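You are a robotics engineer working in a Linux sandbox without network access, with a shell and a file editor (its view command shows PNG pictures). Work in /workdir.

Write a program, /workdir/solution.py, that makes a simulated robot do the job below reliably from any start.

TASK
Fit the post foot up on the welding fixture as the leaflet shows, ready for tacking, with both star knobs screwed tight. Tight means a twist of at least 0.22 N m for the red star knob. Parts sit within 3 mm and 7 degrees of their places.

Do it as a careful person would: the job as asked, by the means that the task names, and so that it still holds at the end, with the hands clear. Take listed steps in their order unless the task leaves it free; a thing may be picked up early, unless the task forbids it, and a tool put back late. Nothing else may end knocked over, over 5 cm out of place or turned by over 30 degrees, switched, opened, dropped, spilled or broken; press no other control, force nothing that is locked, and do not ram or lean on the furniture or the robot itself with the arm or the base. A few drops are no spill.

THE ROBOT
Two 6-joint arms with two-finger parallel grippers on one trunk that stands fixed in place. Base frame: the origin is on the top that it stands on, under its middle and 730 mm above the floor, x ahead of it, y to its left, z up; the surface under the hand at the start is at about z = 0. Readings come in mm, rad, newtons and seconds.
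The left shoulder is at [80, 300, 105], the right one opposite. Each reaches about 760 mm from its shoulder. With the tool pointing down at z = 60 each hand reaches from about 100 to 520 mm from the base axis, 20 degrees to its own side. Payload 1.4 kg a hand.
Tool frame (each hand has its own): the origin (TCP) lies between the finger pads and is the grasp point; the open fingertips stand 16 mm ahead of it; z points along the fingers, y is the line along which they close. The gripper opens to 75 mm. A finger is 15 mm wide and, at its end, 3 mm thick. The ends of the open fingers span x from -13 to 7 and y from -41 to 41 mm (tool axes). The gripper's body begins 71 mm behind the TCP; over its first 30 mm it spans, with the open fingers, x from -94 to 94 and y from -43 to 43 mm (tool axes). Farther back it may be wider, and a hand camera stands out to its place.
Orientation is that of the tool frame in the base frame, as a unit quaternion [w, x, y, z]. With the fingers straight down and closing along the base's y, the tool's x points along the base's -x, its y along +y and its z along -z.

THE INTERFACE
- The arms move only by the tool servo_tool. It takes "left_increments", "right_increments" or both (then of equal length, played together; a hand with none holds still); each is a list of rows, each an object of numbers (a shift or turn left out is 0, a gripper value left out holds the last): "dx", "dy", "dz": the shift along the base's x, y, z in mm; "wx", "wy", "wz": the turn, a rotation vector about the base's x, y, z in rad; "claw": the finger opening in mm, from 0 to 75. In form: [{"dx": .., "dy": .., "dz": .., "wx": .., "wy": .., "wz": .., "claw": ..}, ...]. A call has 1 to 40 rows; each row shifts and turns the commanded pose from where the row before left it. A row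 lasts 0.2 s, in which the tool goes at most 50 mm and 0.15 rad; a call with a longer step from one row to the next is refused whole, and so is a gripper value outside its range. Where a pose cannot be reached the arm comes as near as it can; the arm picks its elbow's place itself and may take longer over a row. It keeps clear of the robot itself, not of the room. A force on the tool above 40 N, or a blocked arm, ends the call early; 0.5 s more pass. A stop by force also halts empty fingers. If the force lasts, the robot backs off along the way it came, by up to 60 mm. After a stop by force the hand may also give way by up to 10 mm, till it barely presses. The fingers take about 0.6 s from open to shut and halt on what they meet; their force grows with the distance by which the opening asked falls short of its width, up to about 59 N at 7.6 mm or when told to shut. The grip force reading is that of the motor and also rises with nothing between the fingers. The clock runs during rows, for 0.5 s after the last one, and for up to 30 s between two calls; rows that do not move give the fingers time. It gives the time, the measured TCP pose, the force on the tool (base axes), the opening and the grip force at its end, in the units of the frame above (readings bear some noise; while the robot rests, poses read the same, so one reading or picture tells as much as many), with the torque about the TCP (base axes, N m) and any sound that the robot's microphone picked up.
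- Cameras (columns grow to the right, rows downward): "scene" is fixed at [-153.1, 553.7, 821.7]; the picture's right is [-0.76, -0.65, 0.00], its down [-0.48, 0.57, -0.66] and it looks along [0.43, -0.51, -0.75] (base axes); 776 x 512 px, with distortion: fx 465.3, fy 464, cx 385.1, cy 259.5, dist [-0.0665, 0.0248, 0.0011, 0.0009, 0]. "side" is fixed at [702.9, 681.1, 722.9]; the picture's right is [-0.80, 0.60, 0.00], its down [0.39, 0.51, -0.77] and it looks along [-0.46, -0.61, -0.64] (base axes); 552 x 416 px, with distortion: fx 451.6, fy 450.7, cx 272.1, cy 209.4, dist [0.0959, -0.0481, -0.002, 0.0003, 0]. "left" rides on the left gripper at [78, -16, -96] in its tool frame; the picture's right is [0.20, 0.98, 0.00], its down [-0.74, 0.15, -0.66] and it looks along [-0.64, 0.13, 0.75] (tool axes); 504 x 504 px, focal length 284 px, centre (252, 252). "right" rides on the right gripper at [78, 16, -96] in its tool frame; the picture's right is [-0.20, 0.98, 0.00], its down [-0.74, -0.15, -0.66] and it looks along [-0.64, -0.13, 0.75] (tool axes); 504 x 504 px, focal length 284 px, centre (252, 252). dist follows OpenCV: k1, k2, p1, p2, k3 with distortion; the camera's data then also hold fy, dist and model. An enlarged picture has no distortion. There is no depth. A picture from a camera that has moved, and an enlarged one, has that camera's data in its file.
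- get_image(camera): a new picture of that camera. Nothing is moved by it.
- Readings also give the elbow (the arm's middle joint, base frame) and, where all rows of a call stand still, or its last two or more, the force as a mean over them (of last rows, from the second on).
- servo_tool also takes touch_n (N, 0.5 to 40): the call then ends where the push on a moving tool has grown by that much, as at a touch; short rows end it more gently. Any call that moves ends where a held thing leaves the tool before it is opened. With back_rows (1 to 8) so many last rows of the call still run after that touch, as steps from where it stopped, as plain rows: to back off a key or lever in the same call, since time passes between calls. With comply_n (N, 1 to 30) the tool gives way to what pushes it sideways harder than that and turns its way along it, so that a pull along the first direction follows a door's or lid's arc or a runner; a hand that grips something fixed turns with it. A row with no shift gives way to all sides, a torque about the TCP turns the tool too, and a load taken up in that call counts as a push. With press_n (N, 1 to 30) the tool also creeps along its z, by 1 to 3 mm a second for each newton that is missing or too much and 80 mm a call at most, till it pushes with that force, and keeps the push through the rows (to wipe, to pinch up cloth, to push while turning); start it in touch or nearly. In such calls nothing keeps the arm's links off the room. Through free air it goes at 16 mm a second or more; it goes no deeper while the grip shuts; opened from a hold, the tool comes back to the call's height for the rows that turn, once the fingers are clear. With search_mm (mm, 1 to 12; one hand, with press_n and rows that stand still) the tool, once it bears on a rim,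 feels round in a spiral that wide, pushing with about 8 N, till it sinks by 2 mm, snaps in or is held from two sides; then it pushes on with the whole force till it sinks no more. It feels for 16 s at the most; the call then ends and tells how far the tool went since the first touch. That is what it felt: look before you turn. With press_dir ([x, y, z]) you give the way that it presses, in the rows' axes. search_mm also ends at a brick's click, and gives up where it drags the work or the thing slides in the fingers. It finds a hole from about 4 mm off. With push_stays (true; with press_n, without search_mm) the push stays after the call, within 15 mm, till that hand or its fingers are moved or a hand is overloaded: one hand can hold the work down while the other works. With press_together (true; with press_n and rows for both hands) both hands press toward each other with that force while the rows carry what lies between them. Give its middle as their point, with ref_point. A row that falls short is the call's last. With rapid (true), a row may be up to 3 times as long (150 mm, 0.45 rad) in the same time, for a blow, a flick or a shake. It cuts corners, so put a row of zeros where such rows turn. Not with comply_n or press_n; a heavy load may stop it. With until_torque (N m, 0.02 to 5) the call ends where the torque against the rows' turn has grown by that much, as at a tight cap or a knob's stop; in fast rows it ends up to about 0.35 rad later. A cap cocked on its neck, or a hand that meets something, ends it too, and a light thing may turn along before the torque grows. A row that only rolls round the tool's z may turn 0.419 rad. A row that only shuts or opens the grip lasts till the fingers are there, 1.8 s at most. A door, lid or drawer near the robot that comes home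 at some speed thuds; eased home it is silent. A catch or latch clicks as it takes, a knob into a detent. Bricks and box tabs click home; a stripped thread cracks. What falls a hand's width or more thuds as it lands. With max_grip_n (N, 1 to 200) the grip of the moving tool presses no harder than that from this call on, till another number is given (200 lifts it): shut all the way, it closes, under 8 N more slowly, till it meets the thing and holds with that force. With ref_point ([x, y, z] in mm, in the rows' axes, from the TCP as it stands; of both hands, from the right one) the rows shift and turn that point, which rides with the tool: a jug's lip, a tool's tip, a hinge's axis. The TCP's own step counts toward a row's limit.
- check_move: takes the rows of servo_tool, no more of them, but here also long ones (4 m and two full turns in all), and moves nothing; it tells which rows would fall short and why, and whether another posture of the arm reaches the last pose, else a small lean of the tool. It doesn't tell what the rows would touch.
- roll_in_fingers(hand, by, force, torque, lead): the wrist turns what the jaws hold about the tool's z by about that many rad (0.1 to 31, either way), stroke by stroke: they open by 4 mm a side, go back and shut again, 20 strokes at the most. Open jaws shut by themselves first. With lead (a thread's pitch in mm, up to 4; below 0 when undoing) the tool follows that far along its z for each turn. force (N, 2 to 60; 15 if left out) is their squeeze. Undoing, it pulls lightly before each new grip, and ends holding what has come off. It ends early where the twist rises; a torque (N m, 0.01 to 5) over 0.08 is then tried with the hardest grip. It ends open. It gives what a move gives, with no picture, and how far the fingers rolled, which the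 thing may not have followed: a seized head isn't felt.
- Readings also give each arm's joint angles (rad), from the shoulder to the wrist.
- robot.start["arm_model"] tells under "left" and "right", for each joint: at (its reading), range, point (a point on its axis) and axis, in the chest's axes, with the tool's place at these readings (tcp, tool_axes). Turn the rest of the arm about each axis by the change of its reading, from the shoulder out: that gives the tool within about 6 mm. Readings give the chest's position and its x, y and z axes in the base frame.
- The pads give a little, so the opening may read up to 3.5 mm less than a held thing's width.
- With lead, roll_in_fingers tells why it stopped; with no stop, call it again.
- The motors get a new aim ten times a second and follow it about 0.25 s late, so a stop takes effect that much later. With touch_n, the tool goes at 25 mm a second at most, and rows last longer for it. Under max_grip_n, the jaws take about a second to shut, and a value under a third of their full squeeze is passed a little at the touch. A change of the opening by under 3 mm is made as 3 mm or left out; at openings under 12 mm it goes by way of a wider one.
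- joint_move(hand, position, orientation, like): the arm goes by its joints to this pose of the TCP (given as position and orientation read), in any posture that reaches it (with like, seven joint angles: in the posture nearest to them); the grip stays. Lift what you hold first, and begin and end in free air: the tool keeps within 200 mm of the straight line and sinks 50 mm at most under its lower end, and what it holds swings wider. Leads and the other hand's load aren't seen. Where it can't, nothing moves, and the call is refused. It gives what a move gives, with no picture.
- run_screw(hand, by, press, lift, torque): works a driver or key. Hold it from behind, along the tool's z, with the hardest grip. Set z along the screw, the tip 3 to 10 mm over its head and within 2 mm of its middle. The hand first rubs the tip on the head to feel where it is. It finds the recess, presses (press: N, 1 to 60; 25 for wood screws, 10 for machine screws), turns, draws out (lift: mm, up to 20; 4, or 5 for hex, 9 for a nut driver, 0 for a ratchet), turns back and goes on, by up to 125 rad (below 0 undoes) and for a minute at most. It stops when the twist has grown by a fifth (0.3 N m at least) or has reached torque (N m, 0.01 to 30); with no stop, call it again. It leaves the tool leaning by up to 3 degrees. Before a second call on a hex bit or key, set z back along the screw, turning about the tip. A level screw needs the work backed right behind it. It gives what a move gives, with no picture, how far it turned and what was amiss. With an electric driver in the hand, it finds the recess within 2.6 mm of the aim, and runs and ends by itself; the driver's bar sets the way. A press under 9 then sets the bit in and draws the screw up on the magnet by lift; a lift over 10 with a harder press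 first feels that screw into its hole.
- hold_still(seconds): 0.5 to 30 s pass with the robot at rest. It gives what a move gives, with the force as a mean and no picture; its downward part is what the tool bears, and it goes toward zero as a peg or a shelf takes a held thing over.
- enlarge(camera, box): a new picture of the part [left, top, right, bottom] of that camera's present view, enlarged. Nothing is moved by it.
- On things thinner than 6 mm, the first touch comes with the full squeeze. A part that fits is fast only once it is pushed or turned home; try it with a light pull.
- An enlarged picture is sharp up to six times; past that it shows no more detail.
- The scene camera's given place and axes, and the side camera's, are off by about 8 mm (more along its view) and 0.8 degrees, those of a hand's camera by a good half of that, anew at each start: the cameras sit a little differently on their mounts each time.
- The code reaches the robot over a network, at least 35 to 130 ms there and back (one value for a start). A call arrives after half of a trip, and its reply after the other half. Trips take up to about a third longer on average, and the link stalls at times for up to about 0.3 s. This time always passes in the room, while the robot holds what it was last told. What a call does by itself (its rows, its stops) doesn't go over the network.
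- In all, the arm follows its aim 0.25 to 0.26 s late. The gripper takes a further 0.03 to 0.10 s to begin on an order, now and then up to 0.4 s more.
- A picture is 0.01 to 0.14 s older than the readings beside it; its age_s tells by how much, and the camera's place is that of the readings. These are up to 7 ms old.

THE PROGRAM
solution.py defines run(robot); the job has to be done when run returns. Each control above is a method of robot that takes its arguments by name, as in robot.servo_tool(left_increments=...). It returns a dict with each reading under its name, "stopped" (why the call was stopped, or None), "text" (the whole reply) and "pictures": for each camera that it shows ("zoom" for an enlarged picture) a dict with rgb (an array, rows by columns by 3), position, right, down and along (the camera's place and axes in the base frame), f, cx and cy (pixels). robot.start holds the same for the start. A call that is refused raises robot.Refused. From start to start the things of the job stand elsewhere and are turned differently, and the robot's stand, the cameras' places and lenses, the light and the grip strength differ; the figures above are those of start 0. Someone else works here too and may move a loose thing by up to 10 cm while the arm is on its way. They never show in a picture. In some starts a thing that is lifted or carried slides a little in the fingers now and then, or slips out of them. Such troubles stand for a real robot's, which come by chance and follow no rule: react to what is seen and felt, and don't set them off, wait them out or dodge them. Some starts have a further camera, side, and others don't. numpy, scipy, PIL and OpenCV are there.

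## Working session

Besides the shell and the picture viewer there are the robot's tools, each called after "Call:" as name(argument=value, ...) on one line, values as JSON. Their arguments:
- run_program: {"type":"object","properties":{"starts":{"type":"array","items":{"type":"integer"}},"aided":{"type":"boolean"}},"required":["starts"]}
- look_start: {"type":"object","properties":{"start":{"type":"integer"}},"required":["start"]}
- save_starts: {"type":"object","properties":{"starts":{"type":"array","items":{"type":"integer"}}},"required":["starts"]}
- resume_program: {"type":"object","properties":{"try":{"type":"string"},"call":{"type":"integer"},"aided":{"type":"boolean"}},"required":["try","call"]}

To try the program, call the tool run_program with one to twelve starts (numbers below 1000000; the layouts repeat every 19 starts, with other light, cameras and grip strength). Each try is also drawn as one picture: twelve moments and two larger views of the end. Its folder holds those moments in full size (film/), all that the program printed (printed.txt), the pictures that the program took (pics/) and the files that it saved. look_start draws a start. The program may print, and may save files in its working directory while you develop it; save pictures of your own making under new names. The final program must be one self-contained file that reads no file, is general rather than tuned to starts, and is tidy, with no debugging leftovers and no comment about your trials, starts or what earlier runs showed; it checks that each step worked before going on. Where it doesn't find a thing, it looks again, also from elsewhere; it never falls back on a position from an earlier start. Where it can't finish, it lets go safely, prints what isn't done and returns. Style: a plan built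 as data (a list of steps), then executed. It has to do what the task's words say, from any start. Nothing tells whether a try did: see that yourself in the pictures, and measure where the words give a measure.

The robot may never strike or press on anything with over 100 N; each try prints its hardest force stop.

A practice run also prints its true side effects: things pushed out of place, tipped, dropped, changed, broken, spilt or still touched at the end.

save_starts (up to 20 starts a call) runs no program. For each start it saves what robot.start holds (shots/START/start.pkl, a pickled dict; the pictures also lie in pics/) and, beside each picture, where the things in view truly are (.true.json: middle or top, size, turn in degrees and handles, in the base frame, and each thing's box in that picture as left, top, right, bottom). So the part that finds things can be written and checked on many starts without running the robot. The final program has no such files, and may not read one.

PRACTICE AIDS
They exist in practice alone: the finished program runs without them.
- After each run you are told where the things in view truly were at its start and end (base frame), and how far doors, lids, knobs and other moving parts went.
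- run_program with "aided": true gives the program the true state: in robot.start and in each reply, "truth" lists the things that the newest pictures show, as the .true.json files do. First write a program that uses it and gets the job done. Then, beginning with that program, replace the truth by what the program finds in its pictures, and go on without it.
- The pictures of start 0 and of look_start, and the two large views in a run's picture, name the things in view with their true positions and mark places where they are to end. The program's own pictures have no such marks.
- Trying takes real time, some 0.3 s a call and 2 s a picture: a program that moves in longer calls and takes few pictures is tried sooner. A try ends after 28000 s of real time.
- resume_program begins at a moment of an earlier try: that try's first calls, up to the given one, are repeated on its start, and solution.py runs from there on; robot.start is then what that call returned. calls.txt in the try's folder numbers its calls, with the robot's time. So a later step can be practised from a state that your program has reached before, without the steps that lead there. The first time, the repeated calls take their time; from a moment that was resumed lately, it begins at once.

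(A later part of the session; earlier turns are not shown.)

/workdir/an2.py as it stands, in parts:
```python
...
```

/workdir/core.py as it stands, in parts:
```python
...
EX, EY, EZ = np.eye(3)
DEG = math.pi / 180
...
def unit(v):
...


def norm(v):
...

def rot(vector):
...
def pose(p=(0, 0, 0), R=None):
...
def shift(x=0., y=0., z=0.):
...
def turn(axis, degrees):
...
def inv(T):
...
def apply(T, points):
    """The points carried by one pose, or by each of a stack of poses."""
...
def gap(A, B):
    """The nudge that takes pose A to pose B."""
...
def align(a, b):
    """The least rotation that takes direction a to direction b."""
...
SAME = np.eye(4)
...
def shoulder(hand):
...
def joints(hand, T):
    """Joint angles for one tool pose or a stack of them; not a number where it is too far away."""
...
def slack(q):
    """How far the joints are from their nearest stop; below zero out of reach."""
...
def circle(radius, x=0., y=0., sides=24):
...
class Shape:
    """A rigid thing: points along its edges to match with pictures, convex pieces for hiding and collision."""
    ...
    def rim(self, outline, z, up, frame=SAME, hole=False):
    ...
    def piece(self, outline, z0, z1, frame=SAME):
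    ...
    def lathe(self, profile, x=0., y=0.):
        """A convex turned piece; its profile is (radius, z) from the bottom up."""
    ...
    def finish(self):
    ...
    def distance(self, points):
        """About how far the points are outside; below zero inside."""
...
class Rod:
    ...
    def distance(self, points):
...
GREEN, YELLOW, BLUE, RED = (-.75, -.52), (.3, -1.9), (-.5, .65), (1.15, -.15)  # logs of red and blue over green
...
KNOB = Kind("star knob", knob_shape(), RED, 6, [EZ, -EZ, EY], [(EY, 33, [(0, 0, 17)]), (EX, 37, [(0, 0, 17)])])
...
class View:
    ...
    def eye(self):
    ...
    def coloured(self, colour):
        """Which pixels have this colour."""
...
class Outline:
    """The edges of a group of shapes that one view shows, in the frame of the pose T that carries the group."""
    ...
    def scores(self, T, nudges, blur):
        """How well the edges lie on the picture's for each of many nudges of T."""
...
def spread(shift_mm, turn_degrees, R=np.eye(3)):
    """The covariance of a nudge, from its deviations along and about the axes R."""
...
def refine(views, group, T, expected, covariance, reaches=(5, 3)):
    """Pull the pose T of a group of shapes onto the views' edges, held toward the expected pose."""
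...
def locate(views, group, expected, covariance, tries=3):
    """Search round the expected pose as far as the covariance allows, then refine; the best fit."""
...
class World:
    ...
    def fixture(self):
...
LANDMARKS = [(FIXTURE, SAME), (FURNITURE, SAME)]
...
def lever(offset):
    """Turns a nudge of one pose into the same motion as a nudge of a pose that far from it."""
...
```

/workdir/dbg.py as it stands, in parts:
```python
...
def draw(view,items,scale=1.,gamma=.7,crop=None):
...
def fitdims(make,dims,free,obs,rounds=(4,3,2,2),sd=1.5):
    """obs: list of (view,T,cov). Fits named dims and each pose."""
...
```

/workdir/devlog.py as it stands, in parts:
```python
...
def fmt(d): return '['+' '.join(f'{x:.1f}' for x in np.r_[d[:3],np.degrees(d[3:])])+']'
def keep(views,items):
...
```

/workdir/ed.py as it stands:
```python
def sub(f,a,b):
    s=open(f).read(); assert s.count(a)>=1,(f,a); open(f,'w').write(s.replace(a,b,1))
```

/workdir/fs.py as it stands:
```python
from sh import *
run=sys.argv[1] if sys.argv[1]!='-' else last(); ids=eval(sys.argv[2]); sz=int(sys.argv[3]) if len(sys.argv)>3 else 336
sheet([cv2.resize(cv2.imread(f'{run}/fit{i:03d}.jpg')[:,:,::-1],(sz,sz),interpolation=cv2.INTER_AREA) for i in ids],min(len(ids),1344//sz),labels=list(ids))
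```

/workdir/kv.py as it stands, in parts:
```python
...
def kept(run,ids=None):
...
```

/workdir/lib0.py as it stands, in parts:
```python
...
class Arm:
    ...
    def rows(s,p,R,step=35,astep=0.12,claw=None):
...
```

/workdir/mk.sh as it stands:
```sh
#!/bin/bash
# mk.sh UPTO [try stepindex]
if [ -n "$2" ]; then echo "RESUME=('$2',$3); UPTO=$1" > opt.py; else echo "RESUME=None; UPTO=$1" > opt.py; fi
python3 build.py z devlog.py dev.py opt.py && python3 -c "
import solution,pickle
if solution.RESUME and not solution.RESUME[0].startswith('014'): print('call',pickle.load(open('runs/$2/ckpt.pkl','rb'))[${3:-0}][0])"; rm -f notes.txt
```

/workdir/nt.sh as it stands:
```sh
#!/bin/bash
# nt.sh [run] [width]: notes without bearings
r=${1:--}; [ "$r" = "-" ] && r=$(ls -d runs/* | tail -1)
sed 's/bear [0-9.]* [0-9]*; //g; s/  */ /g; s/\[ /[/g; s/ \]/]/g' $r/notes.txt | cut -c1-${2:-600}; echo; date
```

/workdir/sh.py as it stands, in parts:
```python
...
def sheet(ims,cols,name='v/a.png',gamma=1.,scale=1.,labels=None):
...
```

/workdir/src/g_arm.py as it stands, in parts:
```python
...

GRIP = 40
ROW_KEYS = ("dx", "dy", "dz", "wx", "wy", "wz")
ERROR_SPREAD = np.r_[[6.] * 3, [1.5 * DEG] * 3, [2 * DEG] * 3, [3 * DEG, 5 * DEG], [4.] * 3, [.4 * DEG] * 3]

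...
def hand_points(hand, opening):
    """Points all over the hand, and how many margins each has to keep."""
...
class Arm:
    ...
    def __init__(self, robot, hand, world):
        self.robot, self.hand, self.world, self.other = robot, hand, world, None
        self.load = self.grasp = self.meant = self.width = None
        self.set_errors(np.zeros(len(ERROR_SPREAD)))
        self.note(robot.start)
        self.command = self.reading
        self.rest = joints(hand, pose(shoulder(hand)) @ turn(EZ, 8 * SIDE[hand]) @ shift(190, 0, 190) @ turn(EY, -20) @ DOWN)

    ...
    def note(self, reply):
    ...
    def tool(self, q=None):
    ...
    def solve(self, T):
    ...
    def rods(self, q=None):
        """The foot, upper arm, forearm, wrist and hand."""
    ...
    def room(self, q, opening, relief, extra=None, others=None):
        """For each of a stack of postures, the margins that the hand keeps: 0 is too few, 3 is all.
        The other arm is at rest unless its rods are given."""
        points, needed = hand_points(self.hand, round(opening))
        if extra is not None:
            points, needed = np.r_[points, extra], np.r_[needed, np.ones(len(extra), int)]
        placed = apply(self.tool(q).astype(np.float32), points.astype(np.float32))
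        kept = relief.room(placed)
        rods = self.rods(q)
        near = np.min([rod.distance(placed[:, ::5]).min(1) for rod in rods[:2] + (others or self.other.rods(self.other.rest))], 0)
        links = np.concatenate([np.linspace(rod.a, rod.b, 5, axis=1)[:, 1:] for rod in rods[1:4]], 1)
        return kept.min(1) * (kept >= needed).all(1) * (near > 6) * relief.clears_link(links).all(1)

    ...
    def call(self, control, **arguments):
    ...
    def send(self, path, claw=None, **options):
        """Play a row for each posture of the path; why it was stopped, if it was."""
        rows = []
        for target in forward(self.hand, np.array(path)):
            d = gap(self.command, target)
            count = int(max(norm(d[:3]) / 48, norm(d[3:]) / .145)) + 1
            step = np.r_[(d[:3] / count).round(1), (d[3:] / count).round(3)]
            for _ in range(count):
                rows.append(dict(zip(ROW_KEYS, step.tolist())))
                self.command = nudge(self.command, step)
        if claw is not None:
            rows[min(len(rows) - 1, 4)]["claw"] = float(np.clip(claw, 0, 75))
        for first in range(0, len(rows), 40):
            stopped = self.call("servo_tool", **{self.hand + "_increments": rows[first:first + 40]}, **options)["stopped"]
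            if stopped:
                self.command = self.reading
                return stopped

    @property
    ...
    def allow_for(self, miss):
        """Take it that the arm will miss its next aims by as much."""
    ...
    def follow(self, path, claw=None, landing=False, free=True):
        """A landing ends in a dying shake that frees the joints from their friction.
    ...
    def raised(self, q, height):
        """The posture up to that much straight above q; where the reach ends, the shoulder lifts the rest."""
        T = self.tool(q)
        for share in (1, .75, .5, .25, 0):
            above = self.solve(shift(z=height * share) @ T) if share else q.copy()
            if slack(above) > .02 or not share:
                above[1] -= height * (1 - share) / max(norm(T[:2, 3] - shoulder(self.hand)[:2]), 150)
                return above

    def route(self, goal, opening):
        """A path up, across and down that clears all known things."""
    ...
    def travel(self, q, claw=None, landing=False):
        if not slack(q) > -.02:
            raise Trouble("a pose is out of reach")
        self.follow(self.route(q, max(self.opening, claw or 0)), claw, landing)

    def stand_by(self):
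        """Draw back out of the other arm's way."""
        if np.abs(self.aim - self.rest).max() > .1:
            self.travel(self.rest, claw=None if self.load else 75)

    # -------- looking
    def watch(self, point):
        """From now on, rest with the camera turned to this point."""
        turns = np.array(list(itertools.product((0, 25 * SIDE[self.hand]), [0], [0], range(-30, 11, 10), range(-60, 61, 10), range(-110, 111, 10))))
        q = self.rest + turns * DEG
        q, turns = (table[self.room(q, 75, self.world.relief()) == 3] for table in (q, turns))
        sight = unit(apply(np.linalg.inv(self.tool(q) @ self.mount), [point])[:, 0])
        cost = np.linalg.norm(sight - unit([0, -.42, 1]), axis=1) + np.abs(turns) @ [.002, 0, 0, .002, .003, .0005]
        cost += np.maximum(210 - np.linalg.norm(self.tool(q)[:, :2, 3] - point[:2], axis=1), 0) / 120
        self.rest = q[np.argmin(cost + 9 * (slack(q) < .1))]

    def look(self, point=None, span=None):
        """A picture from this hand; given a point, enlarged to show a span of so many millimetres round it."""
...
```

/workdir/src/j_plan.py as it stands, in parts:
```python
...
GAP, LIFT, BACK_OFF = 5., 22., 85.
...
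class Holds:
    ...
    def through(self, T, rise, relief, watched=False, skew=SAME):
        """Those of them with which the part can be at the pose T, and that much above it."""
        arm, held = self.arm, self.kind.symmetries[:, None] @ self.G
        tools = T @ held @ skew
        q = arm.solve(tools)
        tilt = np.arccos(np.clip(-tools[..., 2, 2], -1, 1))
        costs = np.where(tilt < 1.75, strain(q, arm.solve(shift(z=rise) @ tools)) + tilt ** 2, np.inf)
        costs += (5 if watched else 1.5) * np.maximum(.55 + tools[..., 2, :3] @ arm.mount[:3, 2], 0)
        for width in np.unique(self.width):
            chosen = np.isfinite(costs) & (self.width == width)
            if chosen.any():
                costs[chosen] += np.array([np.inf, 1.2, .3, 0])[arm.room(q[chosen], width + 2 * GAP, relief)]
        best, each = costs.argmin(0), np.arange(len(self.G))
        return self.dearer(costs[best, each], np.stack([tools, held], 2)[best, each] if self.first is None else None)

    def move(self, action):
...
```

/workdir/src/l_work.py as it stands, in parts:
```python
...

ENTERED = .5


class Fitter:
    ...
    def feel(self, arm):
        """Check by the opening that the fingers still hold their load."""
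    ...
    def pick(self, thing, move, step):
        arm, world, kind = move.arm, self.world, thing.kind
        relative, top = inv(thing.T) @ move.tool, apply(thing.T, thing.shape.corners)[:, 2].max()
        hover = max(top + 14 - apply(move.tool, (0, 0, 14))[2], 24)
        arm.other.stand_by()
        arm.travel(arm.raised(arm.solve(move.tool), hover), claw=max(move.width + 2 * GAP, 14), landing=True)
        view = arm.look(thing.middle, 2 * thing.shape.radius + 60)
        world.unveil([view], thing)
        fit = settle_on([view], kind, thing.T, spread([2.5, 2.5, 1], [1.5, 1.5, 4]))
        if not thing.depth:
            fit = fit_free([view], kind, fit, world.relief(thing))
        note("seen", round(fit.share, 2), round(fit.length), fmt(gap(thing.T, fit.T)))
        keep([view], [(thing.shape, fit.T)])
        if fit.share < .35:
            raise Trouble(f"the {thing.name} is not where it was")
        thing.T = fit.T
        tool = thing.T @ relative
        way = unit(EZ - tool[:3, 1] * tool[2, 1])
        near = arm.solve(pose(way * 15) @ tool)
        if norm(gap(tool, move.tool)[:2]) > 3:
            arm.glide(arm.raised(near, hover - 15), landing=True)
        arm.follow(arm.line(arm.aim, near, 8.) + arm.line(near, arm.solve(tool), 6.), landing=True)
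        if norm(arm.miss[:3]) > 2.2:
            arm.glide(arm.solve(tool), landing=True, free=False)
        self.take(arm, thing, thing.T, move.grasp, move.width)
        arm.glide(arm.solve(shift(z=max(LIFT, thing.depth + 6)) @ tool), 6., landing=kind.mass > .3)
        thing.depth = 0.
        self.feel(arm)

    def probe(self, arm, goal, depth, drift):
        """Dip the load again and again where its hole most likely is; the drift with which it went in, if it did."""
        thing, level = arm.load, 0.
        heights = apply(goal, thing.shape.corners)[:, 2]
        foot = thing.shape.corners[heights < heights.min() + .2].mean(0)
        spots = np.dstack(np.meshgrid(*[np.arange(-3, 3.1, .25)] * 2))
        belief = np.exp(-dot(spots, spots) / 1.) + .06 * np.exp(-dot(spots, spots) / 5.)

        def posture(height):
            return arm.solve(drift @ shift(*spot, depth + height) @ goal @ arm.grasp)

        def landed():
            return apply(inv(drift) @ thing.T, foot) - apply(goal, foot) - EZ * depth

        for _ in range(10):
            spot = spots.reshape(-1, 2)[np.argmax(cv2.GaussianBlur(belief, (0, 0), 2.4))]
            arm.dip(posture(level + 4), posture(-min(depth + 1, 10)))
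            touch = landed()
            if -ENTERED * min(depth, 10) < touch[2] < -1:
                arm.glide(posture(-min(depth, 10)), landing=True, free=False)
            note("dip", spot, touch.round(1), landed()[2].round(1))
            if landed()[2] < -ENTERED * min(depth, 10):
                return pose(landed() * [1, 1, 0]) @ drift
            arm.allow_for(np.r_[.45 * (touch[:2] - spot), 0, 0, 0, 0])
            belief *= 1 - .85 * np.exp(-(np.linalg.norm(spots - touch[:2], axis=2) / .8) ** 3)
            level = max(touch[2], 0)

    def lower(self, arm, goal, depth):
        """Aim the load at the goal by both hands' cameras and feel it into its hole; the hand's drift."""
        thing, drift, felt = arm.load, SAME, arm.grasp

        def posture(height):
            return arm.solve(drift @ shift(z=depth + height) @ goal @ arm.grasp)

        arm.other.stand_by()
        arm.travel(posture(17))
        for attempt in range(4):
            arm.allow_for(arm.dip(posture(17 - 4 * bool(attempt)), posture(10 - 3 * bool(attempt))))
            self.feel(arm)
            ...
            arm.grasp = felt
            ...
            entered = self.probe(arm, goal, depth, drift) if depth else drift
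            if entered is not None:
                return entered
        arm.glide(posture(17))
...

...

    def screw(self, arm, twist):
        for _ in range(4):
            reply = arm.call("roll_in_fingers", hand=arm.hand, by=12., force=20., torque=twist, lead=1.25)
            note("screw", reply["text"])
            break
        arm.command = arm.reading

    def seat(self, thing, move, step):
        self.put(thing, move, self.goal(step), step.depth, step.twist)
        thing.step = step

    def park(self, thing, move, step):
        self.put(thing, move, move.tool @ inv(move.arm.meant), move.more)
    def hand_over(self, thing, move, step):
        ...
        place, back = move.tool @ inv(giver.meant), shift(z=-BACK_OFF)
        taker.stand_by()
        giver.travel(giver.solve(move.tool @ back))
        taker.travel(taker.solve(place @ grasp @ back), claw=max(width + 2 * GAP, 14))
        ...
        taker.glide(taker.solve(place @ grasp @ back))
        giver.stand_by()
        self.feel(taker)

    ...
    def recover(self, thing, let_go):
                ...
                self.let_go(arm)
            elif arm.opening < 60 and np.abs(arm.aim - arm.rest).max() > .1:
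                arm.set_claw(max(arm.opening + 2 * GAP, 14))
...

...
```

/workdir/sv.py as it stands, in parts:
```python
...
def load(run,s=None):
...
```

Call:
resume_program(try="022_start0", call=235, aided=true)

```text
start 0: the program ran to its end; ended at 934 s after 53 calls; force stops 0; side effects: none; picture: runs/025_start0/film.png
truly, at the start (base frame, mm): slotted sole plate middle [420.0, -320.0, 18.0], turned -90.0 degrees; crown plate middle [420.0, -460.0, 17.0], turned -90.0 degrees; socket pipe middle [402.0, -62.0, 43.0], turned -85.0 degrees; rest bar middle [190.0, 440.0, 14.0], turned -87.0 degrees; locating pin middle [576.0, 173.0, 24.0], turned -176.0 degrees; heel post middle [397.0, 32.0, 21.0], turned 91.0 degrees; clamp strap middle [485.0, 299.0, 6.0], turned -63.0 degrees; gusset plate middle [272.0, -479.0, 31.0], turned -90.0 degrees; cheek plate middle [272.0, -330.0, 40.0], turned -90.0 degrees; web plate middle [272.0, -408.0, 36.0], turned -90.0 degrees; rest bar middle [99.0, 24.0, 14.0], turned 115.0 degrees; locating pin middle [150.0, 321.0, 24.0], turned 100.0 degrees; heel post middle [364.0, 427.0, 21.0], turned 104.0 degrees; clamp strap middle [163.0, 111.0, 6.0], turned -154.0 degrees; gusset plate middle [328.0, -479.0, 31.0], turned -90.0 degrees; cheek plate middle [328.0, -330.0, 40.0], turned -90.0 degrees
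truly, at the end (base frame, mm): slotted sole plate middle [304.0, -66.0, 42.0], turned -90.0 degrees; crown plate middle [420.0, -460.0, 17.0], turned -90.0 degrees; socket pipe middle [402.0, -62.0, 43.0], turned -85.0 degrees; rest bar middle [305.0, -35.0, 25.0], turned -90.0 degrees; locating pin middle [305.0, -125.0, 35.0], turned -101.0 degrees; heel post middle [305.0, -185.0, 32.0], turned -180.0 degrees; clamp strap middle [306.0, 35.0, 52.0], turned 90.0 degrees; gusset plate middle [272.0, -479.0, 31.0], turned -90.0 degrees; cheek plate middle [272.0, -330.0, 40.0], turned -90.0 degrees; web plate middle [272.0, -408.0, 36.0], turned -90.0 degrees; rest bar middle [305.0, -95.0, 25.0], turned -90.0 degrees; locating pin middle [305.0, -5.0, 35.0], turned -65.0 degrees; heel post middle [305.0, 55.0, 32.0], turned -16.0 degrees; clamp strap middle [306.0, -163.0, 52.0], turned -90.0 degrees; gusset plate middle [328.0, -479.0, 31.0], turned -90.0 degrees; cheek plate middle [328.0, -330.0, 40.0], turned -90.0 degrees
```

```bash
cd /workdir && ./nt.sh - 900
```

```text
@7 call 235 t 0; 
pick clamp strap left 3.6; seen 0.87 1008 [0.3 1.2 0.0 0.0 -0.0 -0.2]; #0; grip -0.3 [-0.2 0.3 0.8 -0.2 -0.1 0.1]; 
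seat clamp strap left 0.7; narrow/wide 0.74 0.75; load 0.74 775 [0.6 -0.5 0.1 -0.4 -3.7 -0.4]; #1; #2; dip [0. 0.] [-1.1 2.2 -0.4] -0.4; dip [0. 0.] [-0.1 0.1 -10.] -10.0; down 0.8 [-1.8 1.6 -1.]; sits 0.81 [0.8 0.7 0.1 0.2 -0.9 0.3]; #3; #4; 
@8 call 253 t 820; 
pick clamp strap right 1.8; seen 0.0 0 [0.0 -0.0 0.0 -0.0 -0.0 -0.0]; #5; 
TROUBLE the clamp strap is not where it was; 
pick clamp strap right 1.8; seen 0.9 899 [0.9 0.8 -0.0 0.0 0.0 0.2]; #6; grip -0.3 [-0.1 -0.7 0.1 0.0 -0.0 -0.0]; 
seat clamp strap right 0.2; narrow/wide 0.79 0.79; load 0.79 832 [0.0 -0.2 -1.0 -0.9 -0.3 0.2]; #7; #8; dip [0. 0.] [-3.8 -2. -0.4] -0.4; dip [0. 0.] [1. 0.3 -10.3] -10.3; down 0.5 [-0.3 0.4 0.1]; sits 0.8 [0.7 0.7 0.0 -0.4 1.1 0.0]; #9; #10; 
@9 call 287 t 931; 

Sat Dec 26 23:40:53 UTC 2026
```

```bash
cd /workdir && python3 fs.py - "[5,6,1,2]" 336; python3 an2.py runs/025_start0 right 18 24 | cut -c1-170;  python3 an2.py runs/025_start0 right 38 46 | cut -c1-170; sed -n 255,258p runs/025_start0/calls.txt
```

```text
20 40 t 4.6 dq [1438. 1047. -566. -222.  620. 1794.] err [-358. -454. -268.  396. -153. -483.] [  79.2 -122.9  228.6] 32
21 14 t 3.4 dq [ -7. -29.  24. -18. -18. -18.] err [-360. -423. -319.  428. -146. -452.] [  79.6 -122.2  228.7] 32
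23 2 t 1.4 dq [0. 0. 0. 0. 0. 0.] err [-359. -423. -319.  429. -145. -452.] [  79.5 -122.2  228.8] 42
24 15 t 3.9 dq [-301. -891. 1392. -761.  142. -620.] err [-1114.  -116.  -868.  1012.  -732. -1122.] [  78.3 -122.4  231. ] 75
38 16 t 3.8 dq [-1. nan nan nan -3.  1.] err [-176.   nan   nan   nan   65. -291.] [  79.4 -122.9  228.7] 32
39 2 t 1.4 dq [ 0. nan nan nan  0.  0.] err [-177.   nan   nan   nan   65. -292.] [  79.7 -123.1  228.7] 22
40 4 t 1.4 dq [-0. nan nan nan  0. -0.] err [-177.   nan   nan   nan   64. -292.] [  78.7 -125.7  219. ] 22
41 40 t 8.8 dq [ -212.    nan    nan    nan   301. -1348.] err [-728. -320. -657.  902. -509. -798.] [  77.8 -122.9  226.8] 22
42 9 t 2.4 dq [-117.  499. -136. -206. -160.  -99.] err [-614. -621. -254.  847. -349. -709.] [  79.7 -123.7  233.8] 22
43 6 t 1.8 dq [  0.  66. -25. -10.  -3.  10.] err [-614. -670. -182.  813. -346. -719.] [  79.9 -122.7  234. ] 22
46 6 t 2.4 dq [ 16.  53.  10. -83.  29.   8.] err [-621. -756. -126.  830. -369. -720.] [  76.9 -124.3  243.5] 22
255 833.7 s servo_tool
256 837.1 s servo_tool
257 837.2 s enlarge
258 838.5 s servo_tool
```

View /workdir/v/a.png

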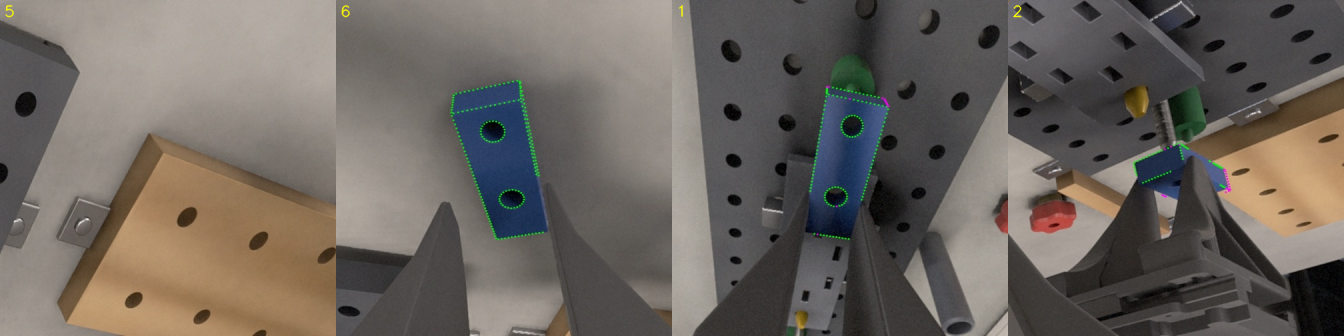

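```bash
cd /workdir && python3 -c "
import pickle
L=pickle.load(open('runs/025_start0/log.pkl','rb'))
for i in (19,20,21):
    n,k,r=L[i]; print(i,n,{a:len(b) for a,b in k.items() if isinstance(b,list)},r['stopped'],r['left_position'],r['right_position'],[l[:300] for l in r['text'].split('\n') if not l.startswith(('left_','right_','chest','truth'))])
"
```

```text
19 servo_tool {'left_increments': 39} None [295.6, 178.2, 298.7] [273.3, -277.2, 213.4] ['clock: 829.1', "left joints allow a turn about the tool's z of: [4.363, 0.0]"]
20 servo_tool {'right_increments': 40} None [295.6, 178.2, 298.7] [236.6, -15.4, 269.9] ['clock: 833.7', 'right hand out of reach, approached as far as the arm can: row 19 (row 19: joint 4 at its end (1 is at the shoulder); short by 12.0 mm and 0.017 rad)', "right joints allow a turn about the tool's z of: [1.571, -0.349]"]
21 servo_tool {'right_increments': 14} None [295.6, 178.2, 298.5] [236.9, -15.9, 275.6] ['clock: 837.1', "right joints allow a turn about the tool's z of: [1.571, 0.0]"]
```

```bash
cd /workdir && python3 - <<'EOF'
from ed import sub
f='src/g_arm.py'
sub(f,'''            stopped = self.call("servo_tool", **{self.hand + "_increments": rows[first:first + 40]}, **options)["stopped"]
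            if stopped:
                self.command = self.reading
                return stopped
''','''            reply = self.call("servo_tool", **{self.hand + "_increments": rows[first:first + 40]}, **options)
            stopped = reply["stopped"] or "out of reach" in reply["text"] and FELL_SHORT
            if stopped or first + 40 >= len(rows) and norm(gap(self.command, self.reading)[:3]) > 40:
                note("SHORT", [l for l in reply["text"].split("\\n") if "row" in l])
                self.command = self.reading
                return stopped or FELL_SHORT
''')
sub(f,'GRIP = 40\n','GRIP = 40\nFELL_SHORT = "it fell short of its aim"\n')
sub(f,"            if slack(above) > .02 or not share:","            if slack(above) > .02 and above[2] > min(q[2] - .1, .8) or not share:")
sub(f,"        self.rest = joints(hand, pose(shoulder(hand))","        self.rest = self.home = joints(hand, pose(shoulder(hand))")
sub(f,"The other arm is at rest unless its rods are given.","The other arm is at home unless its rods are given.")
sub(f,"(others or self.other.rods(self.other.rest))","(others or self.other.rods(self.other.home))")
sub(f,'''        self.follow(self.route(q, max(self.opening, claw or 0)), claw, landing)

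    def stand_by(self):
        """Draw back out of the other arm's way."""
        if np.abs(self.aim - self.rest).max() > .1:
            self.travel(self.rest, claw=None if self.load else 75)
''','''        for last in (False, True):
            try:
                return self.follow(self.route(q, max(self.opening, claw or 0)), claw, landing)
            except Trouble as trouble:
                if last or FELL_SHORT not in str(trouble):
                    raise

    def rest_at(self, q):
        if np.abs(self.aim - q).max() > .1:
            self.travel(q, claw=None if self.load else 75)

    def stand_by(self):
        """Draw back and watch the fixture."""
        self.rest_at(self.rest)

    def give_way(self, q):
        """Draw back as far as is needed for the other arm to go to the posture q."""
        way = np.linspace(self.other.aim, self.other.raised(q, 60), 12)
        points = apply(self.other.tool(np.r_[way, [q]]), hand_points(self.other.hand, 75)[0][::5]).reshape(-1, 3)
        if min(rod.distance(points).min() for rod in self.rods(self.rest)) < 45:
            self.rest_at(self.home)
        elif np.abs(self.aim - self.home).max() > .1:
            self.stand_by()
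''')
sub(f,"q = self.rest + turns * DEG","q = self.home + turns * DEG")
sub(f,"cost + 9 * (slack(q) < .1)","cost + 9 * (slack(q) < .1)")
sub('src/h_survey.py',"        arm.other.stand_by()\n        arm.travel(q, claw=75","        arm.other.give_way(q)\n        arm.travel(q, claw=75")
sub('src/l_work.py',"        arm.other.stand_by()\n        arm.travel(arm.raised(","        arm.other.give_way(arm.solve(move.tool))\n        arm.travel(arm.raised(")
sub('src/l_work.py',"        taker.stand_by()\n        giver.travel","        taker.rest_at(taker.home)\n        giver.travel")
sub('src/l_work.py',"        giver.stand_by()\n        self.feel(taker)","        giver.rest_at(giver.home)\n        self.feel(taker)")
sub('src/l_work.py',"arm.allow_for(np.r_[.45 * (touch[:2] - spot), 0, 0, 0, 0])","arm.allow_for(np.r_[(.75 if norm(touch[:2] - spot) > 2 else .45) * (touch[:2] - spot), 0, 0, 0, 0])")
sub('src/j_plan.py',"[arm.room(q[chosen], width + 2 * GAP, relief)]","[arm.room(q[chosen], width + 2 * GAP, relief, others=others)]")
sub('src/j_plan.py',"        for width in np.unique(self.width):\n            chosen","        others = arm.other.rods(arm.other.rest if watched else arm.other.home)\n        for width in np.unique(self.width):\n            chosen")
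sub('src/l_work.py',"            elif arm.opening < 60 and np.abs(arm.aim - arm.rest).max() > .1:","            elif arm.opening < 60:")
s=open('src/l_work.py').read()
i=s.index('    def screw('); j=s.index('    def seat(')
s=s[:i]+'''    def screw(self, arm, twist):
        for _ in range(6):
            reply = arm.call("roll_in_fingers", hand=arm.hand, by=12., force=20., torque=twist, lead=1.25)
            note("\\nscrew", reply["clock"], reply[arm.hand + "_position"], arm.opening, [l for l in reply["text"].split("\\n") if not l.startswith(("left_", "right_", "chest", "truth", "clock"))])
            arm.command = arm.reading
            keep([arm.other.look(arm.tool()[:3, 3], 90)], [])
            if "twist" in reply["text"]:
                break

'''+s[j:]
s=s.replace("ENTERED = .5\n","ENTERED = .5\nTEST = 1\n").replace("        for _ in range(10):\n            spot =","        for _ in range(10 if thing.kind is not KNOB else 6):\n            spot =").replace("            if entered is not None:\n","            if entered is None and thing.kind is KNOB: return drift\n            if entered is not None:\n")
open('src/l_work.py','w').write(s)
EOF
./mk.sh 10 025_start0 9
```

```text
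call 287
```

Call:
resume_program(try="025_start0", call=287, aided=true)

```text
start 0: the program ran to its end; ended at 1361 s after 114 calls; force stops 0; side effects: none; picture: runs/026_start0/film.png
truly, at the start (base frame, mm): slotted sole plate middle [420.0, -320.0, 18.0], turned -90.0 degrees; crown plate middle [420.0, -460.0, 17.0], turned -90.0 degrees; socket pipe middle [402.0, -62.0, 43.0], turned -85.0 degrees; rest bar middle [190.0, 440.0, 14.0], turned -87.0 degrees; locating pin middle [576.0, 173.0, 24.0], turned -176.0 degrees; heel post middle [397.0, 32.0, 21.0], turned 91.0 degrees; clamp strap middle [485.0, 299.0, 6.0], turned -63.0 degrees; gusset plate middle [272.0, -479.0, 31.0], turned -90.0 degrees; cheek plate middle [272.0, -330.0, 40.0], turned -90.0 degrees; web plate middle [272.0, -408.0, 36.0], turned -90.0 degrees; rest bar middle [99.0, 24.0, 14.0], turned 115.0 degrees; locating pin middle [150.0, 321.0, 24.0], turned 100.0 degrees; heel post middle [364.0, 427.0, 21.0], turned 104.0 degrees; clamp strap middle [163.0, 111.0, 6.0], turned -154.0 degrees; gusset plate middle [328.0, -479.0, 31.0], turned -90.0 degrees; cheek plate middle [328.0, -330.0, 40.0], turned -90.0 degrees
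truly, at the end (base frame, mm): slotted sole plate middle [304.0, -66.0, 42.0], turned -90.0 degrees; crown plate middle [420.0, -460.0, 17.0], turned -90.0 degrees; socket pipe middle [402.0, -62.0, 43.0], turned -85.0 degrees; rest bar middle [305.0, -35.0, 25.0], turned -90.0 degrees; locating pin middle [305.0, -125.0, 35.0], turned -101.0 degrees; heel post middle [305.0, -185.0, 32.0], turned -179.0 degrees; clamp strap middle [306.0, 33.0, 52.0], turned 91.0 degrees; gusset plate middle [272.0, -479.0, 31.0], turned -90.0 degrees; cheek plate middle [272.0, -330.0, 40.0], turned -90.0 degrees; web plate middle [272.0, -408.0, 36.0], turned -90.0 degrees; rest bar middle [305.0, -95.0, 25.0], turned -90.0 degrees; locating pin middle [305.0, -5.0, 35.0], turned -65.0 degrees; heel post middle [305.0, 55.0, 32.0], turned -16.0 degrees; clamp strap middle [319.0, -167.0, 48.0], turned -76.0 degrees; gusset plate middle [328.0, -479.0, 31.0], turned -90.0 degrees; cheek plate middle [328.0, -330.0, 40.0], turned -90.0 degrees
TROUBLE no star knob was found
```

```bash
cd /workdir && ./nt.sh - 700
```

```text
@9 call 287 t 0; 
pick star knob left 1.6; seen 0.52 727 [3.1 -0.4 -4.8 0.5 1.4 -1.1]; #0; grip -4.0 [0.5 -0.2 -0.2 0.1 0.0 -0.0]; 
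seat star knob left 0.4; narrow/wide 0.41 0.42; load 0.41 584 [-0.2 0.3 -0.5 -0.3 -2.3 -0.5]; #1; #2; dip [0. 0.] [-1.6 2.6 -4.2] -4.2; down 3.8 [-0.4 -0.9 6.3]; STOP the grip shut on nothing; 
screw 989.8 [308.4, 28.3, 81.9] 7.3 ['fingers rolled: 0.524', 'strokes: 1', 'stopped: the grip shut on nothing']; #3; STOP the twist at the wrist rose to the torque asked for; 
screw 1001.0 [306.4, 27.0, 79.7] 14.3 ['fingers rolled: 0.07', 'strokes: 2', 'stopped: the twist at the wrist rose to the torque asked for']; #4; sits 0.1 [0.1 -0.3 -2.0 -0.4 -0.9 9.7]; #5; #6; 
TROUBLE the star knob does not sit in its place; closer star knob [420. 117. 11.] 0.36 0.26 0.13; #7; #8; closer star knob [418. 110. 11.] 0.35 0.36 0.32; #9; #10; closer star knob [417. 109. 11.] 0.35 0.37 0.27; #11; #12; 

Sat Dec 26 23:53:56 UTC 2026
```

```bash
cd /workdir && python3 fs.py - "[0,1,2,3,4,5,7,9]" 336
```

```text
(no output)
```

View /workdir/v/a.png

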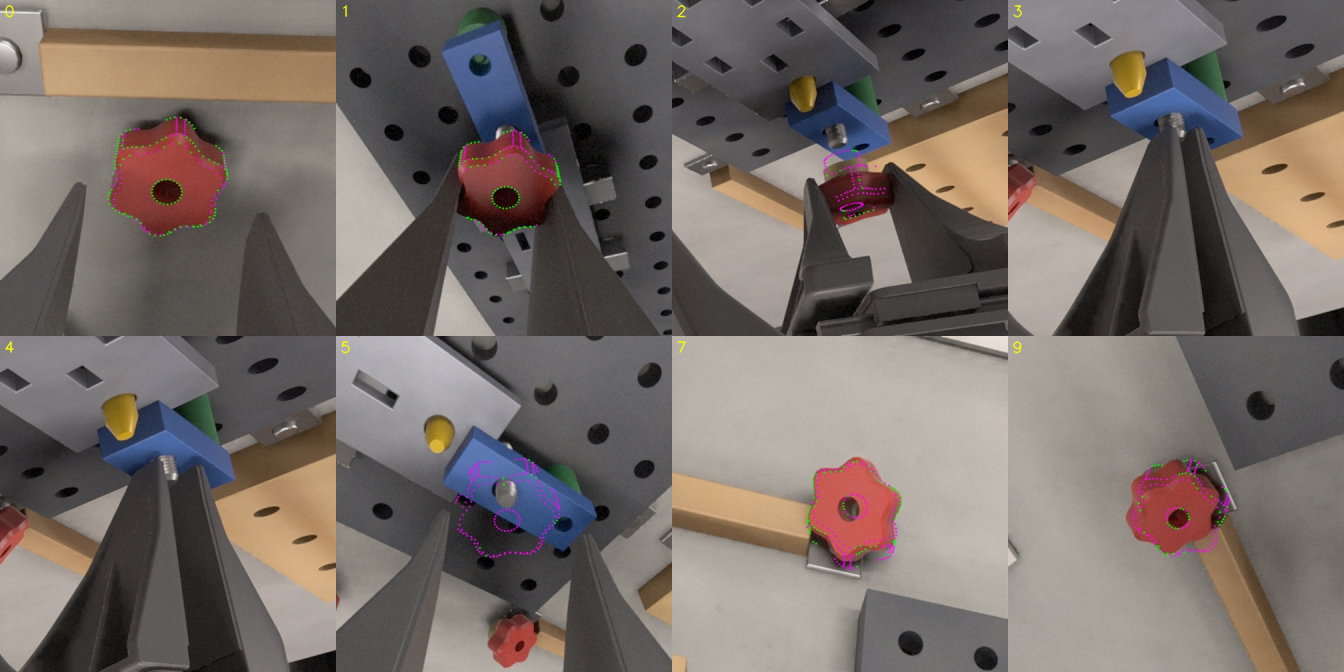

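```bash
cd /workdir && python3 -c "
import pickle
L=pickle.load(open('runs/026_start0/log.pkl','rb')); last=None; lk=None
for i,(n,k,r) in enumerate(L):
    for t in r.get('truth',[]):
        if 'strap' in t['name'] and t['centre'][1]<-100 and (t['centre'],t['yaw'])!=last: last=(t['centre'],t['yaw']); print(i,n,list(k)[:1],r.get('clock'),t['centre'],t['yaw'],t['tilt'],r.get('right_position'),r.get('left_position'))
print({t['name'] for n,k,r in L for t in r.get('truth',[])})
print([t for n,k,r in L for t in r.get('truth',[]) if 'knob' in t['name']][:3])
"; grep -c . runs/026_start0/calls.txt
```

```text
0 start [] 931.6 [319.0, -167.0, 48.0] -76.0 84 [303.3, -165.2, 93.1] [292.5, 177.2, 294.1]
{'clamp strap', 'heel post', 'gusset plate', 'slotted sole plate', 'web plate', 'crown plate', 'locating pin', 'cheek plate', 'rest bar', 'socket pipe'}
[]
401
```

```bash
cd /workdir && cat > d3.py <<'EOF'
from kv import *
V=kept('026_start0',[0,2,5,8,10,12])+kept('022_start0',[9,50])
ims=[]
for v in V:
    m=v.coloured(RED).astype(np.uint8); n,lab,st,c=cv2.connectedComponentsWithStats(m); k=1+np.argmax(st[1:,4]); s=int(max(st[k,2:4])*1.6)
    im=cv2.getRectSubPix(v.rgb,(s,s),tuple(c[k])); ims.append(cv2.resize((255*(im/255.)**.6).astype(np.uint8),(336,336),interpolation=cv2.INTER_CUBIC))
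sheet(ims,4)
EOF
python3 d3.py
```

```text
(no output)
```

View /workdir/v/a.png

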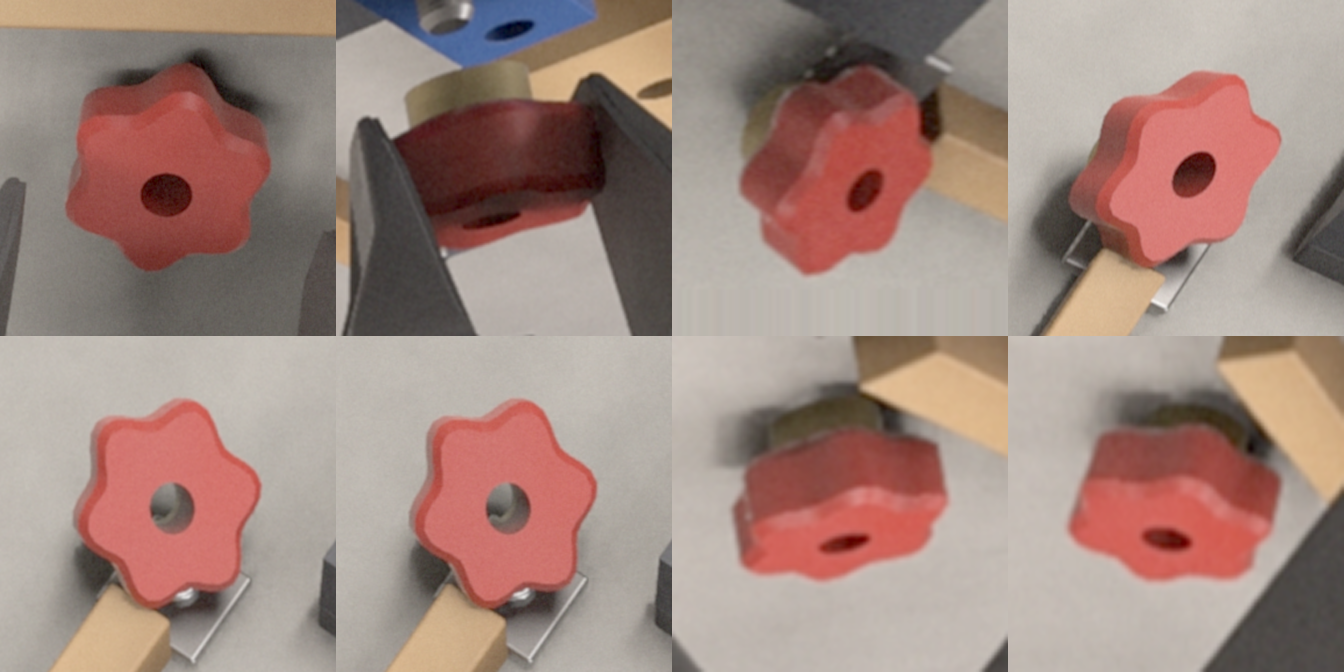

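```bash
cd /workdir && cat > d3.py <<'EOF'
from kv import *
def make(R,A,B,z0,z1,H,c,b,h):
    th=(np.arange(72)+.5)*2*np.pi/72; r=R+A*np.cos(6*th)+B*np.cos(12*th); star=circle(1,sides=72)*r[:,None]; top=circle(1,sides=72)*(r-c)[:,None]
    s=Shape(1.6).lathe([(b,0),(b,z0)]); s.rim(star,z0,-1); s.rim(top,H,1); s.rim(star,z1,1); s.rim(circle(h),H,1,hole=True); s.rim(circle(h),0,-1,hole=True)
    s.piece(circle(R-A+B,sides=12),z0,z1); s.piece(circle(R-A+B-c,sides=12),z1,H)
    for k in range(6): s.piece(star[np.arange(12*k-3,12*k+3)].tolist()+[(0,0)],z0,z1)
    return s.finish()
dims=dict(R=16.3,A=1.7,B=.2,z0=8.,z1=18.8,H=20.,c=1.2,b=9.,h=4.4)
V=kept('026_start0',[5,7,8,9,10,11,12]); sh=make(**dims)
# rough pose of the leaning knob
rays=[]
for v in V:
    m=v.coloured(RED).astype(np.uint8); n,lab,st,c=cv2.connectedComponentsWithStats(m); k=1+np.argmax(st[1:,4]); rays.append((v.eye,v.rays(c[k])))
P=np.linalg.solve(sum(np.eye(3)-np.outer(d,d) for e,d in rays),sum((np.eye(3)-np.outer(d,d))@e for e,d in rays)); print(P)
best=None; g=[(sh,shift(z=-14))]
for tx,ty,yaw in itertools.product((-40,-20,0,20,40),(-40,-20,0,20,40),(0,20,40)):
    T=pose(P,rot(np.array([tx,ty,0])*DEG)@rot(EZ*yaw*DEG)); s=sum(Outline(v,g,T,100).scores(T,np.zeros((1,6)),5)[0] for v in V[1:])
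    if best is None or s>best[0]: best=s,T
f=locate(V[1:],g,best[1],spread(2,10),5); T=f.T@shift(z=-14); print(f.share,T[:3,2],T[:3,3])
free=['R','A','B','z0','z1','H','c','b','h']; free.remove('H')
for it in range(3):
    dims,Ts=fitdims(make,dims,free,[(v,T,spread(.35,.25)) for v in V],rounds=(6,4,3),sd=2.)
    sh=make(**dims); f=refine(V,[(sh,SAME)],T,T,spread(2,4),(5,3)); T=f.T; print(f.share,T[:3,3])
ims=[draw(v,[(sh,t)],scale=2.2 if i else 3,crop=336) for i,(v,t) in enumerate(zip(V,Ts))][:4]
W=kept('026_start0',[0,1,2]); 
f=locate(W[:1],g,W[0].d['item'][0][1]@shift(z=18.5),spread([2,2,3],[.2,.2,4]),5); print('table',f.share,(f.T@shift(z=-14))[:3,3]); ims.append(draw(W[0],[(sh,f.T@shift(z=-14))],scale=1.4,crop=336))
g=[(sh,shift(z=-14))]; f=locate(W[1:],g,W[1].d['item'][0][1]@shift(z=16),spread(3,4),5); print('hand',f.share,fmt(gap(W[1].d['item'][0][1],f.T@shift(z=-14))))
ims+=[draw(v,[(sh,f.T@shift(z=-14))],scale=1.6,crop=336) for v in W[1:]]
sheet(ims,4)
EOF
python3 d3.py
```

```text
[416.02725802 108.69167132  19.75096627]
0.3977455432550445 [-0.50893483  0.40002948  0.76220847] [423.57095521 102.71184747   9.32138006]
R=16.29(0.02) A=1.76(0.02) B=0.00(0.02) z0=8.08(0.09) z1=18.00(0.06) c=1.63(0.03) b=11.12(0.10) h=4.28(0.03)
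0.4068473352483096 [423.1850684  102.87208838   9.58779915]
R=16.27(0.02) A=1.75(0.02) B=-0.01(0.02) z0=8.01(0.09) z1=17.95(0.06) c=1.64(0.03) b=11.05(0.10) h=4.28(0.03)
0.40634989919681297 [423.21745508 102.90286568   9.58416439]
R=16.27(0.02) A=1.75(0.02) B=-0.00(0.02) z0=8.02(0.09) z1=17.97(0.06) c=1.64(0.03) b=11.05(0.10) h=4.28(0.03)
0.40616542818209633 [423.2270758  102.90904418   9.57163581]
table 0.6045901781883902 [443.18004346 156.65442123   1.69389764]
hand 0.6542412561633795 [ 0.3   0.1   5.44 -3.39  0.88  0.31]
```

View /workdir/v/a.png

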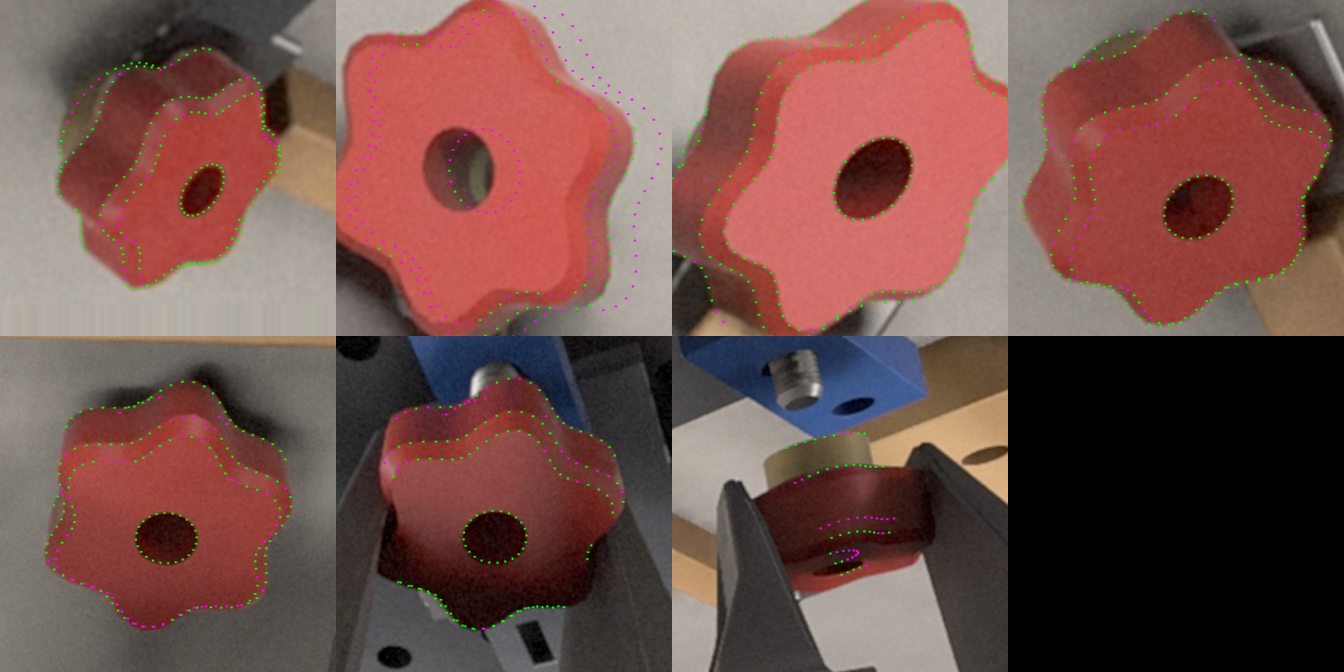

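```bash
cd /workdir && cat > d4.py <<'EOF'
exec(open('d3.py').read().split("dims=dict")[0])
dims=dict(R=16.27,A=1.75,B=0,z0=8.,z1=20,H=22.,c=1.64,b=10.5,h=4.28); sh=make(**dims)
V=kept('026_start0',[5,7,8,9,10,11,12]); F=pickle.load(open('runs/026_start0/ckpt.pkl','rb'))[9][1]['F']
T0=pose((423.2,102.9,9.6),align(EZ,unit([-.51,.4,.76])));g=[(sh,shift(z=-14))]
best=max((locate(V[2:3],g,T0@turn(EZ,y)@shift(z=13),spread(2,5),3) for y in (0,20,40)),key=lambda f:f.share)
for v in V:
    A=lever(F[:3,3]-v.eye); b=locate([v],LANDMARKS,F,A@spread(2,.5)@A.T)
    f=locate([v],g,best.T,spread(3,2),5); P=apply(f.T,(0,0,8)); d=P-apply(best.T,(0,0,8)); ray=unit(P-v.eye)
    print(v.arm.hand,np.degrees(v.q).round(),v.eye.round(),'bear',round(b.share,2),round(b.length),(apply(b.T@inv(F),P)-P).round(1),'fit',round(f.share,2),P.round(1),round(d@ray,1))
W=kept('026_start0',[0,1,2]); T=W[1].d['item'][0][1]@shift(z=4)
obs=[(W[0],pose((443.2,156.6,0),W[0].d['item'][0][1][:3,:3]),spread([2,2,.4],[.2,.2,4]))]
f=locate(W[1:],g,T@shift(z=14),spread(2,3),5); T=f.T@shift(z=-14); obs+=[(v,T,spread(.7,1.5)) for v in W[1:]]
d,Ts=fitdims(make,dims,['R','z0','z1','H','b'],obs,rounds=(7,5,4,3,2)); sh=make(**d); print(Ts[0][:3,3],fmt(gap(W[1].d['item'][0][1],Ts[1])),fmt(gap(Ts[1],Ts[2])))
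sheet([draw(v,[(sh,t)],scale=1.6,crop=336) for v,t in zip(W,Ts)],3)
EOF
python3 d4.py
```

```text
left [-41.  27.  75.  82.   0. -72.] [240. -27. 200.] bear 0.5 1742 [ 0.1  0.  -0.1] fit 0.68 [415.6 114.   22.6] 4.0
left [-90. -27. 111.  83. -44.  89.] [190. 147. 388.] bear 0.72 1320 [-0.5  3.5 -2. ] fit 0.85 [414.  114.5  20.5] 2.1
left [ 30.  21.  66.  79.  45. -90.] [441. 360. 392.] bear 0.66 1173 [ 1.  -1.7 -2.7] fit 0.74 [413.3 108.1  21.5] 1.8
left [-30.   5.  86.  76.   0. -90.] [275.  23. 283.] bear 0.73 1342 [ 1.1  0.2 -2.5] fit 0.64 [414.4 111.8  22. ] 2.0
left [ 30. -17. 115.  82.  45. -90.] [294. 275. 345.] bear 0.69 1267 [ 0.6 -1.2 -1.1] fit 0.91 [413.5 109.4  23.8] -0.8
left [-30.   4.  87.  75.  -0. -90.] [274.  24. 281.] bear 0.72 1314 [ 1.   0.5 -2.5] fit 0.62 [414.  112.   22.5] 1.5
left [ 30. -17. 116.  81.  44. -90.] [294. 274. 344.] bear 0.67 1253 [ 1.2  0.3 -1. ] fit 0.92 [414.1 111.   23.9] -1.4
R=16.34(0.05) z0=10.53(0.23) z1=20.44(0.21) H=22.55(0.20) b=10.14(0.21)
[442.65575437 156.66126248   0.42182886] [ 0.3   1.12  4.07 -2.24  1.09 -0.06] [-0.23  0.08  0.56 -1.2   0.84 -0.08]
```

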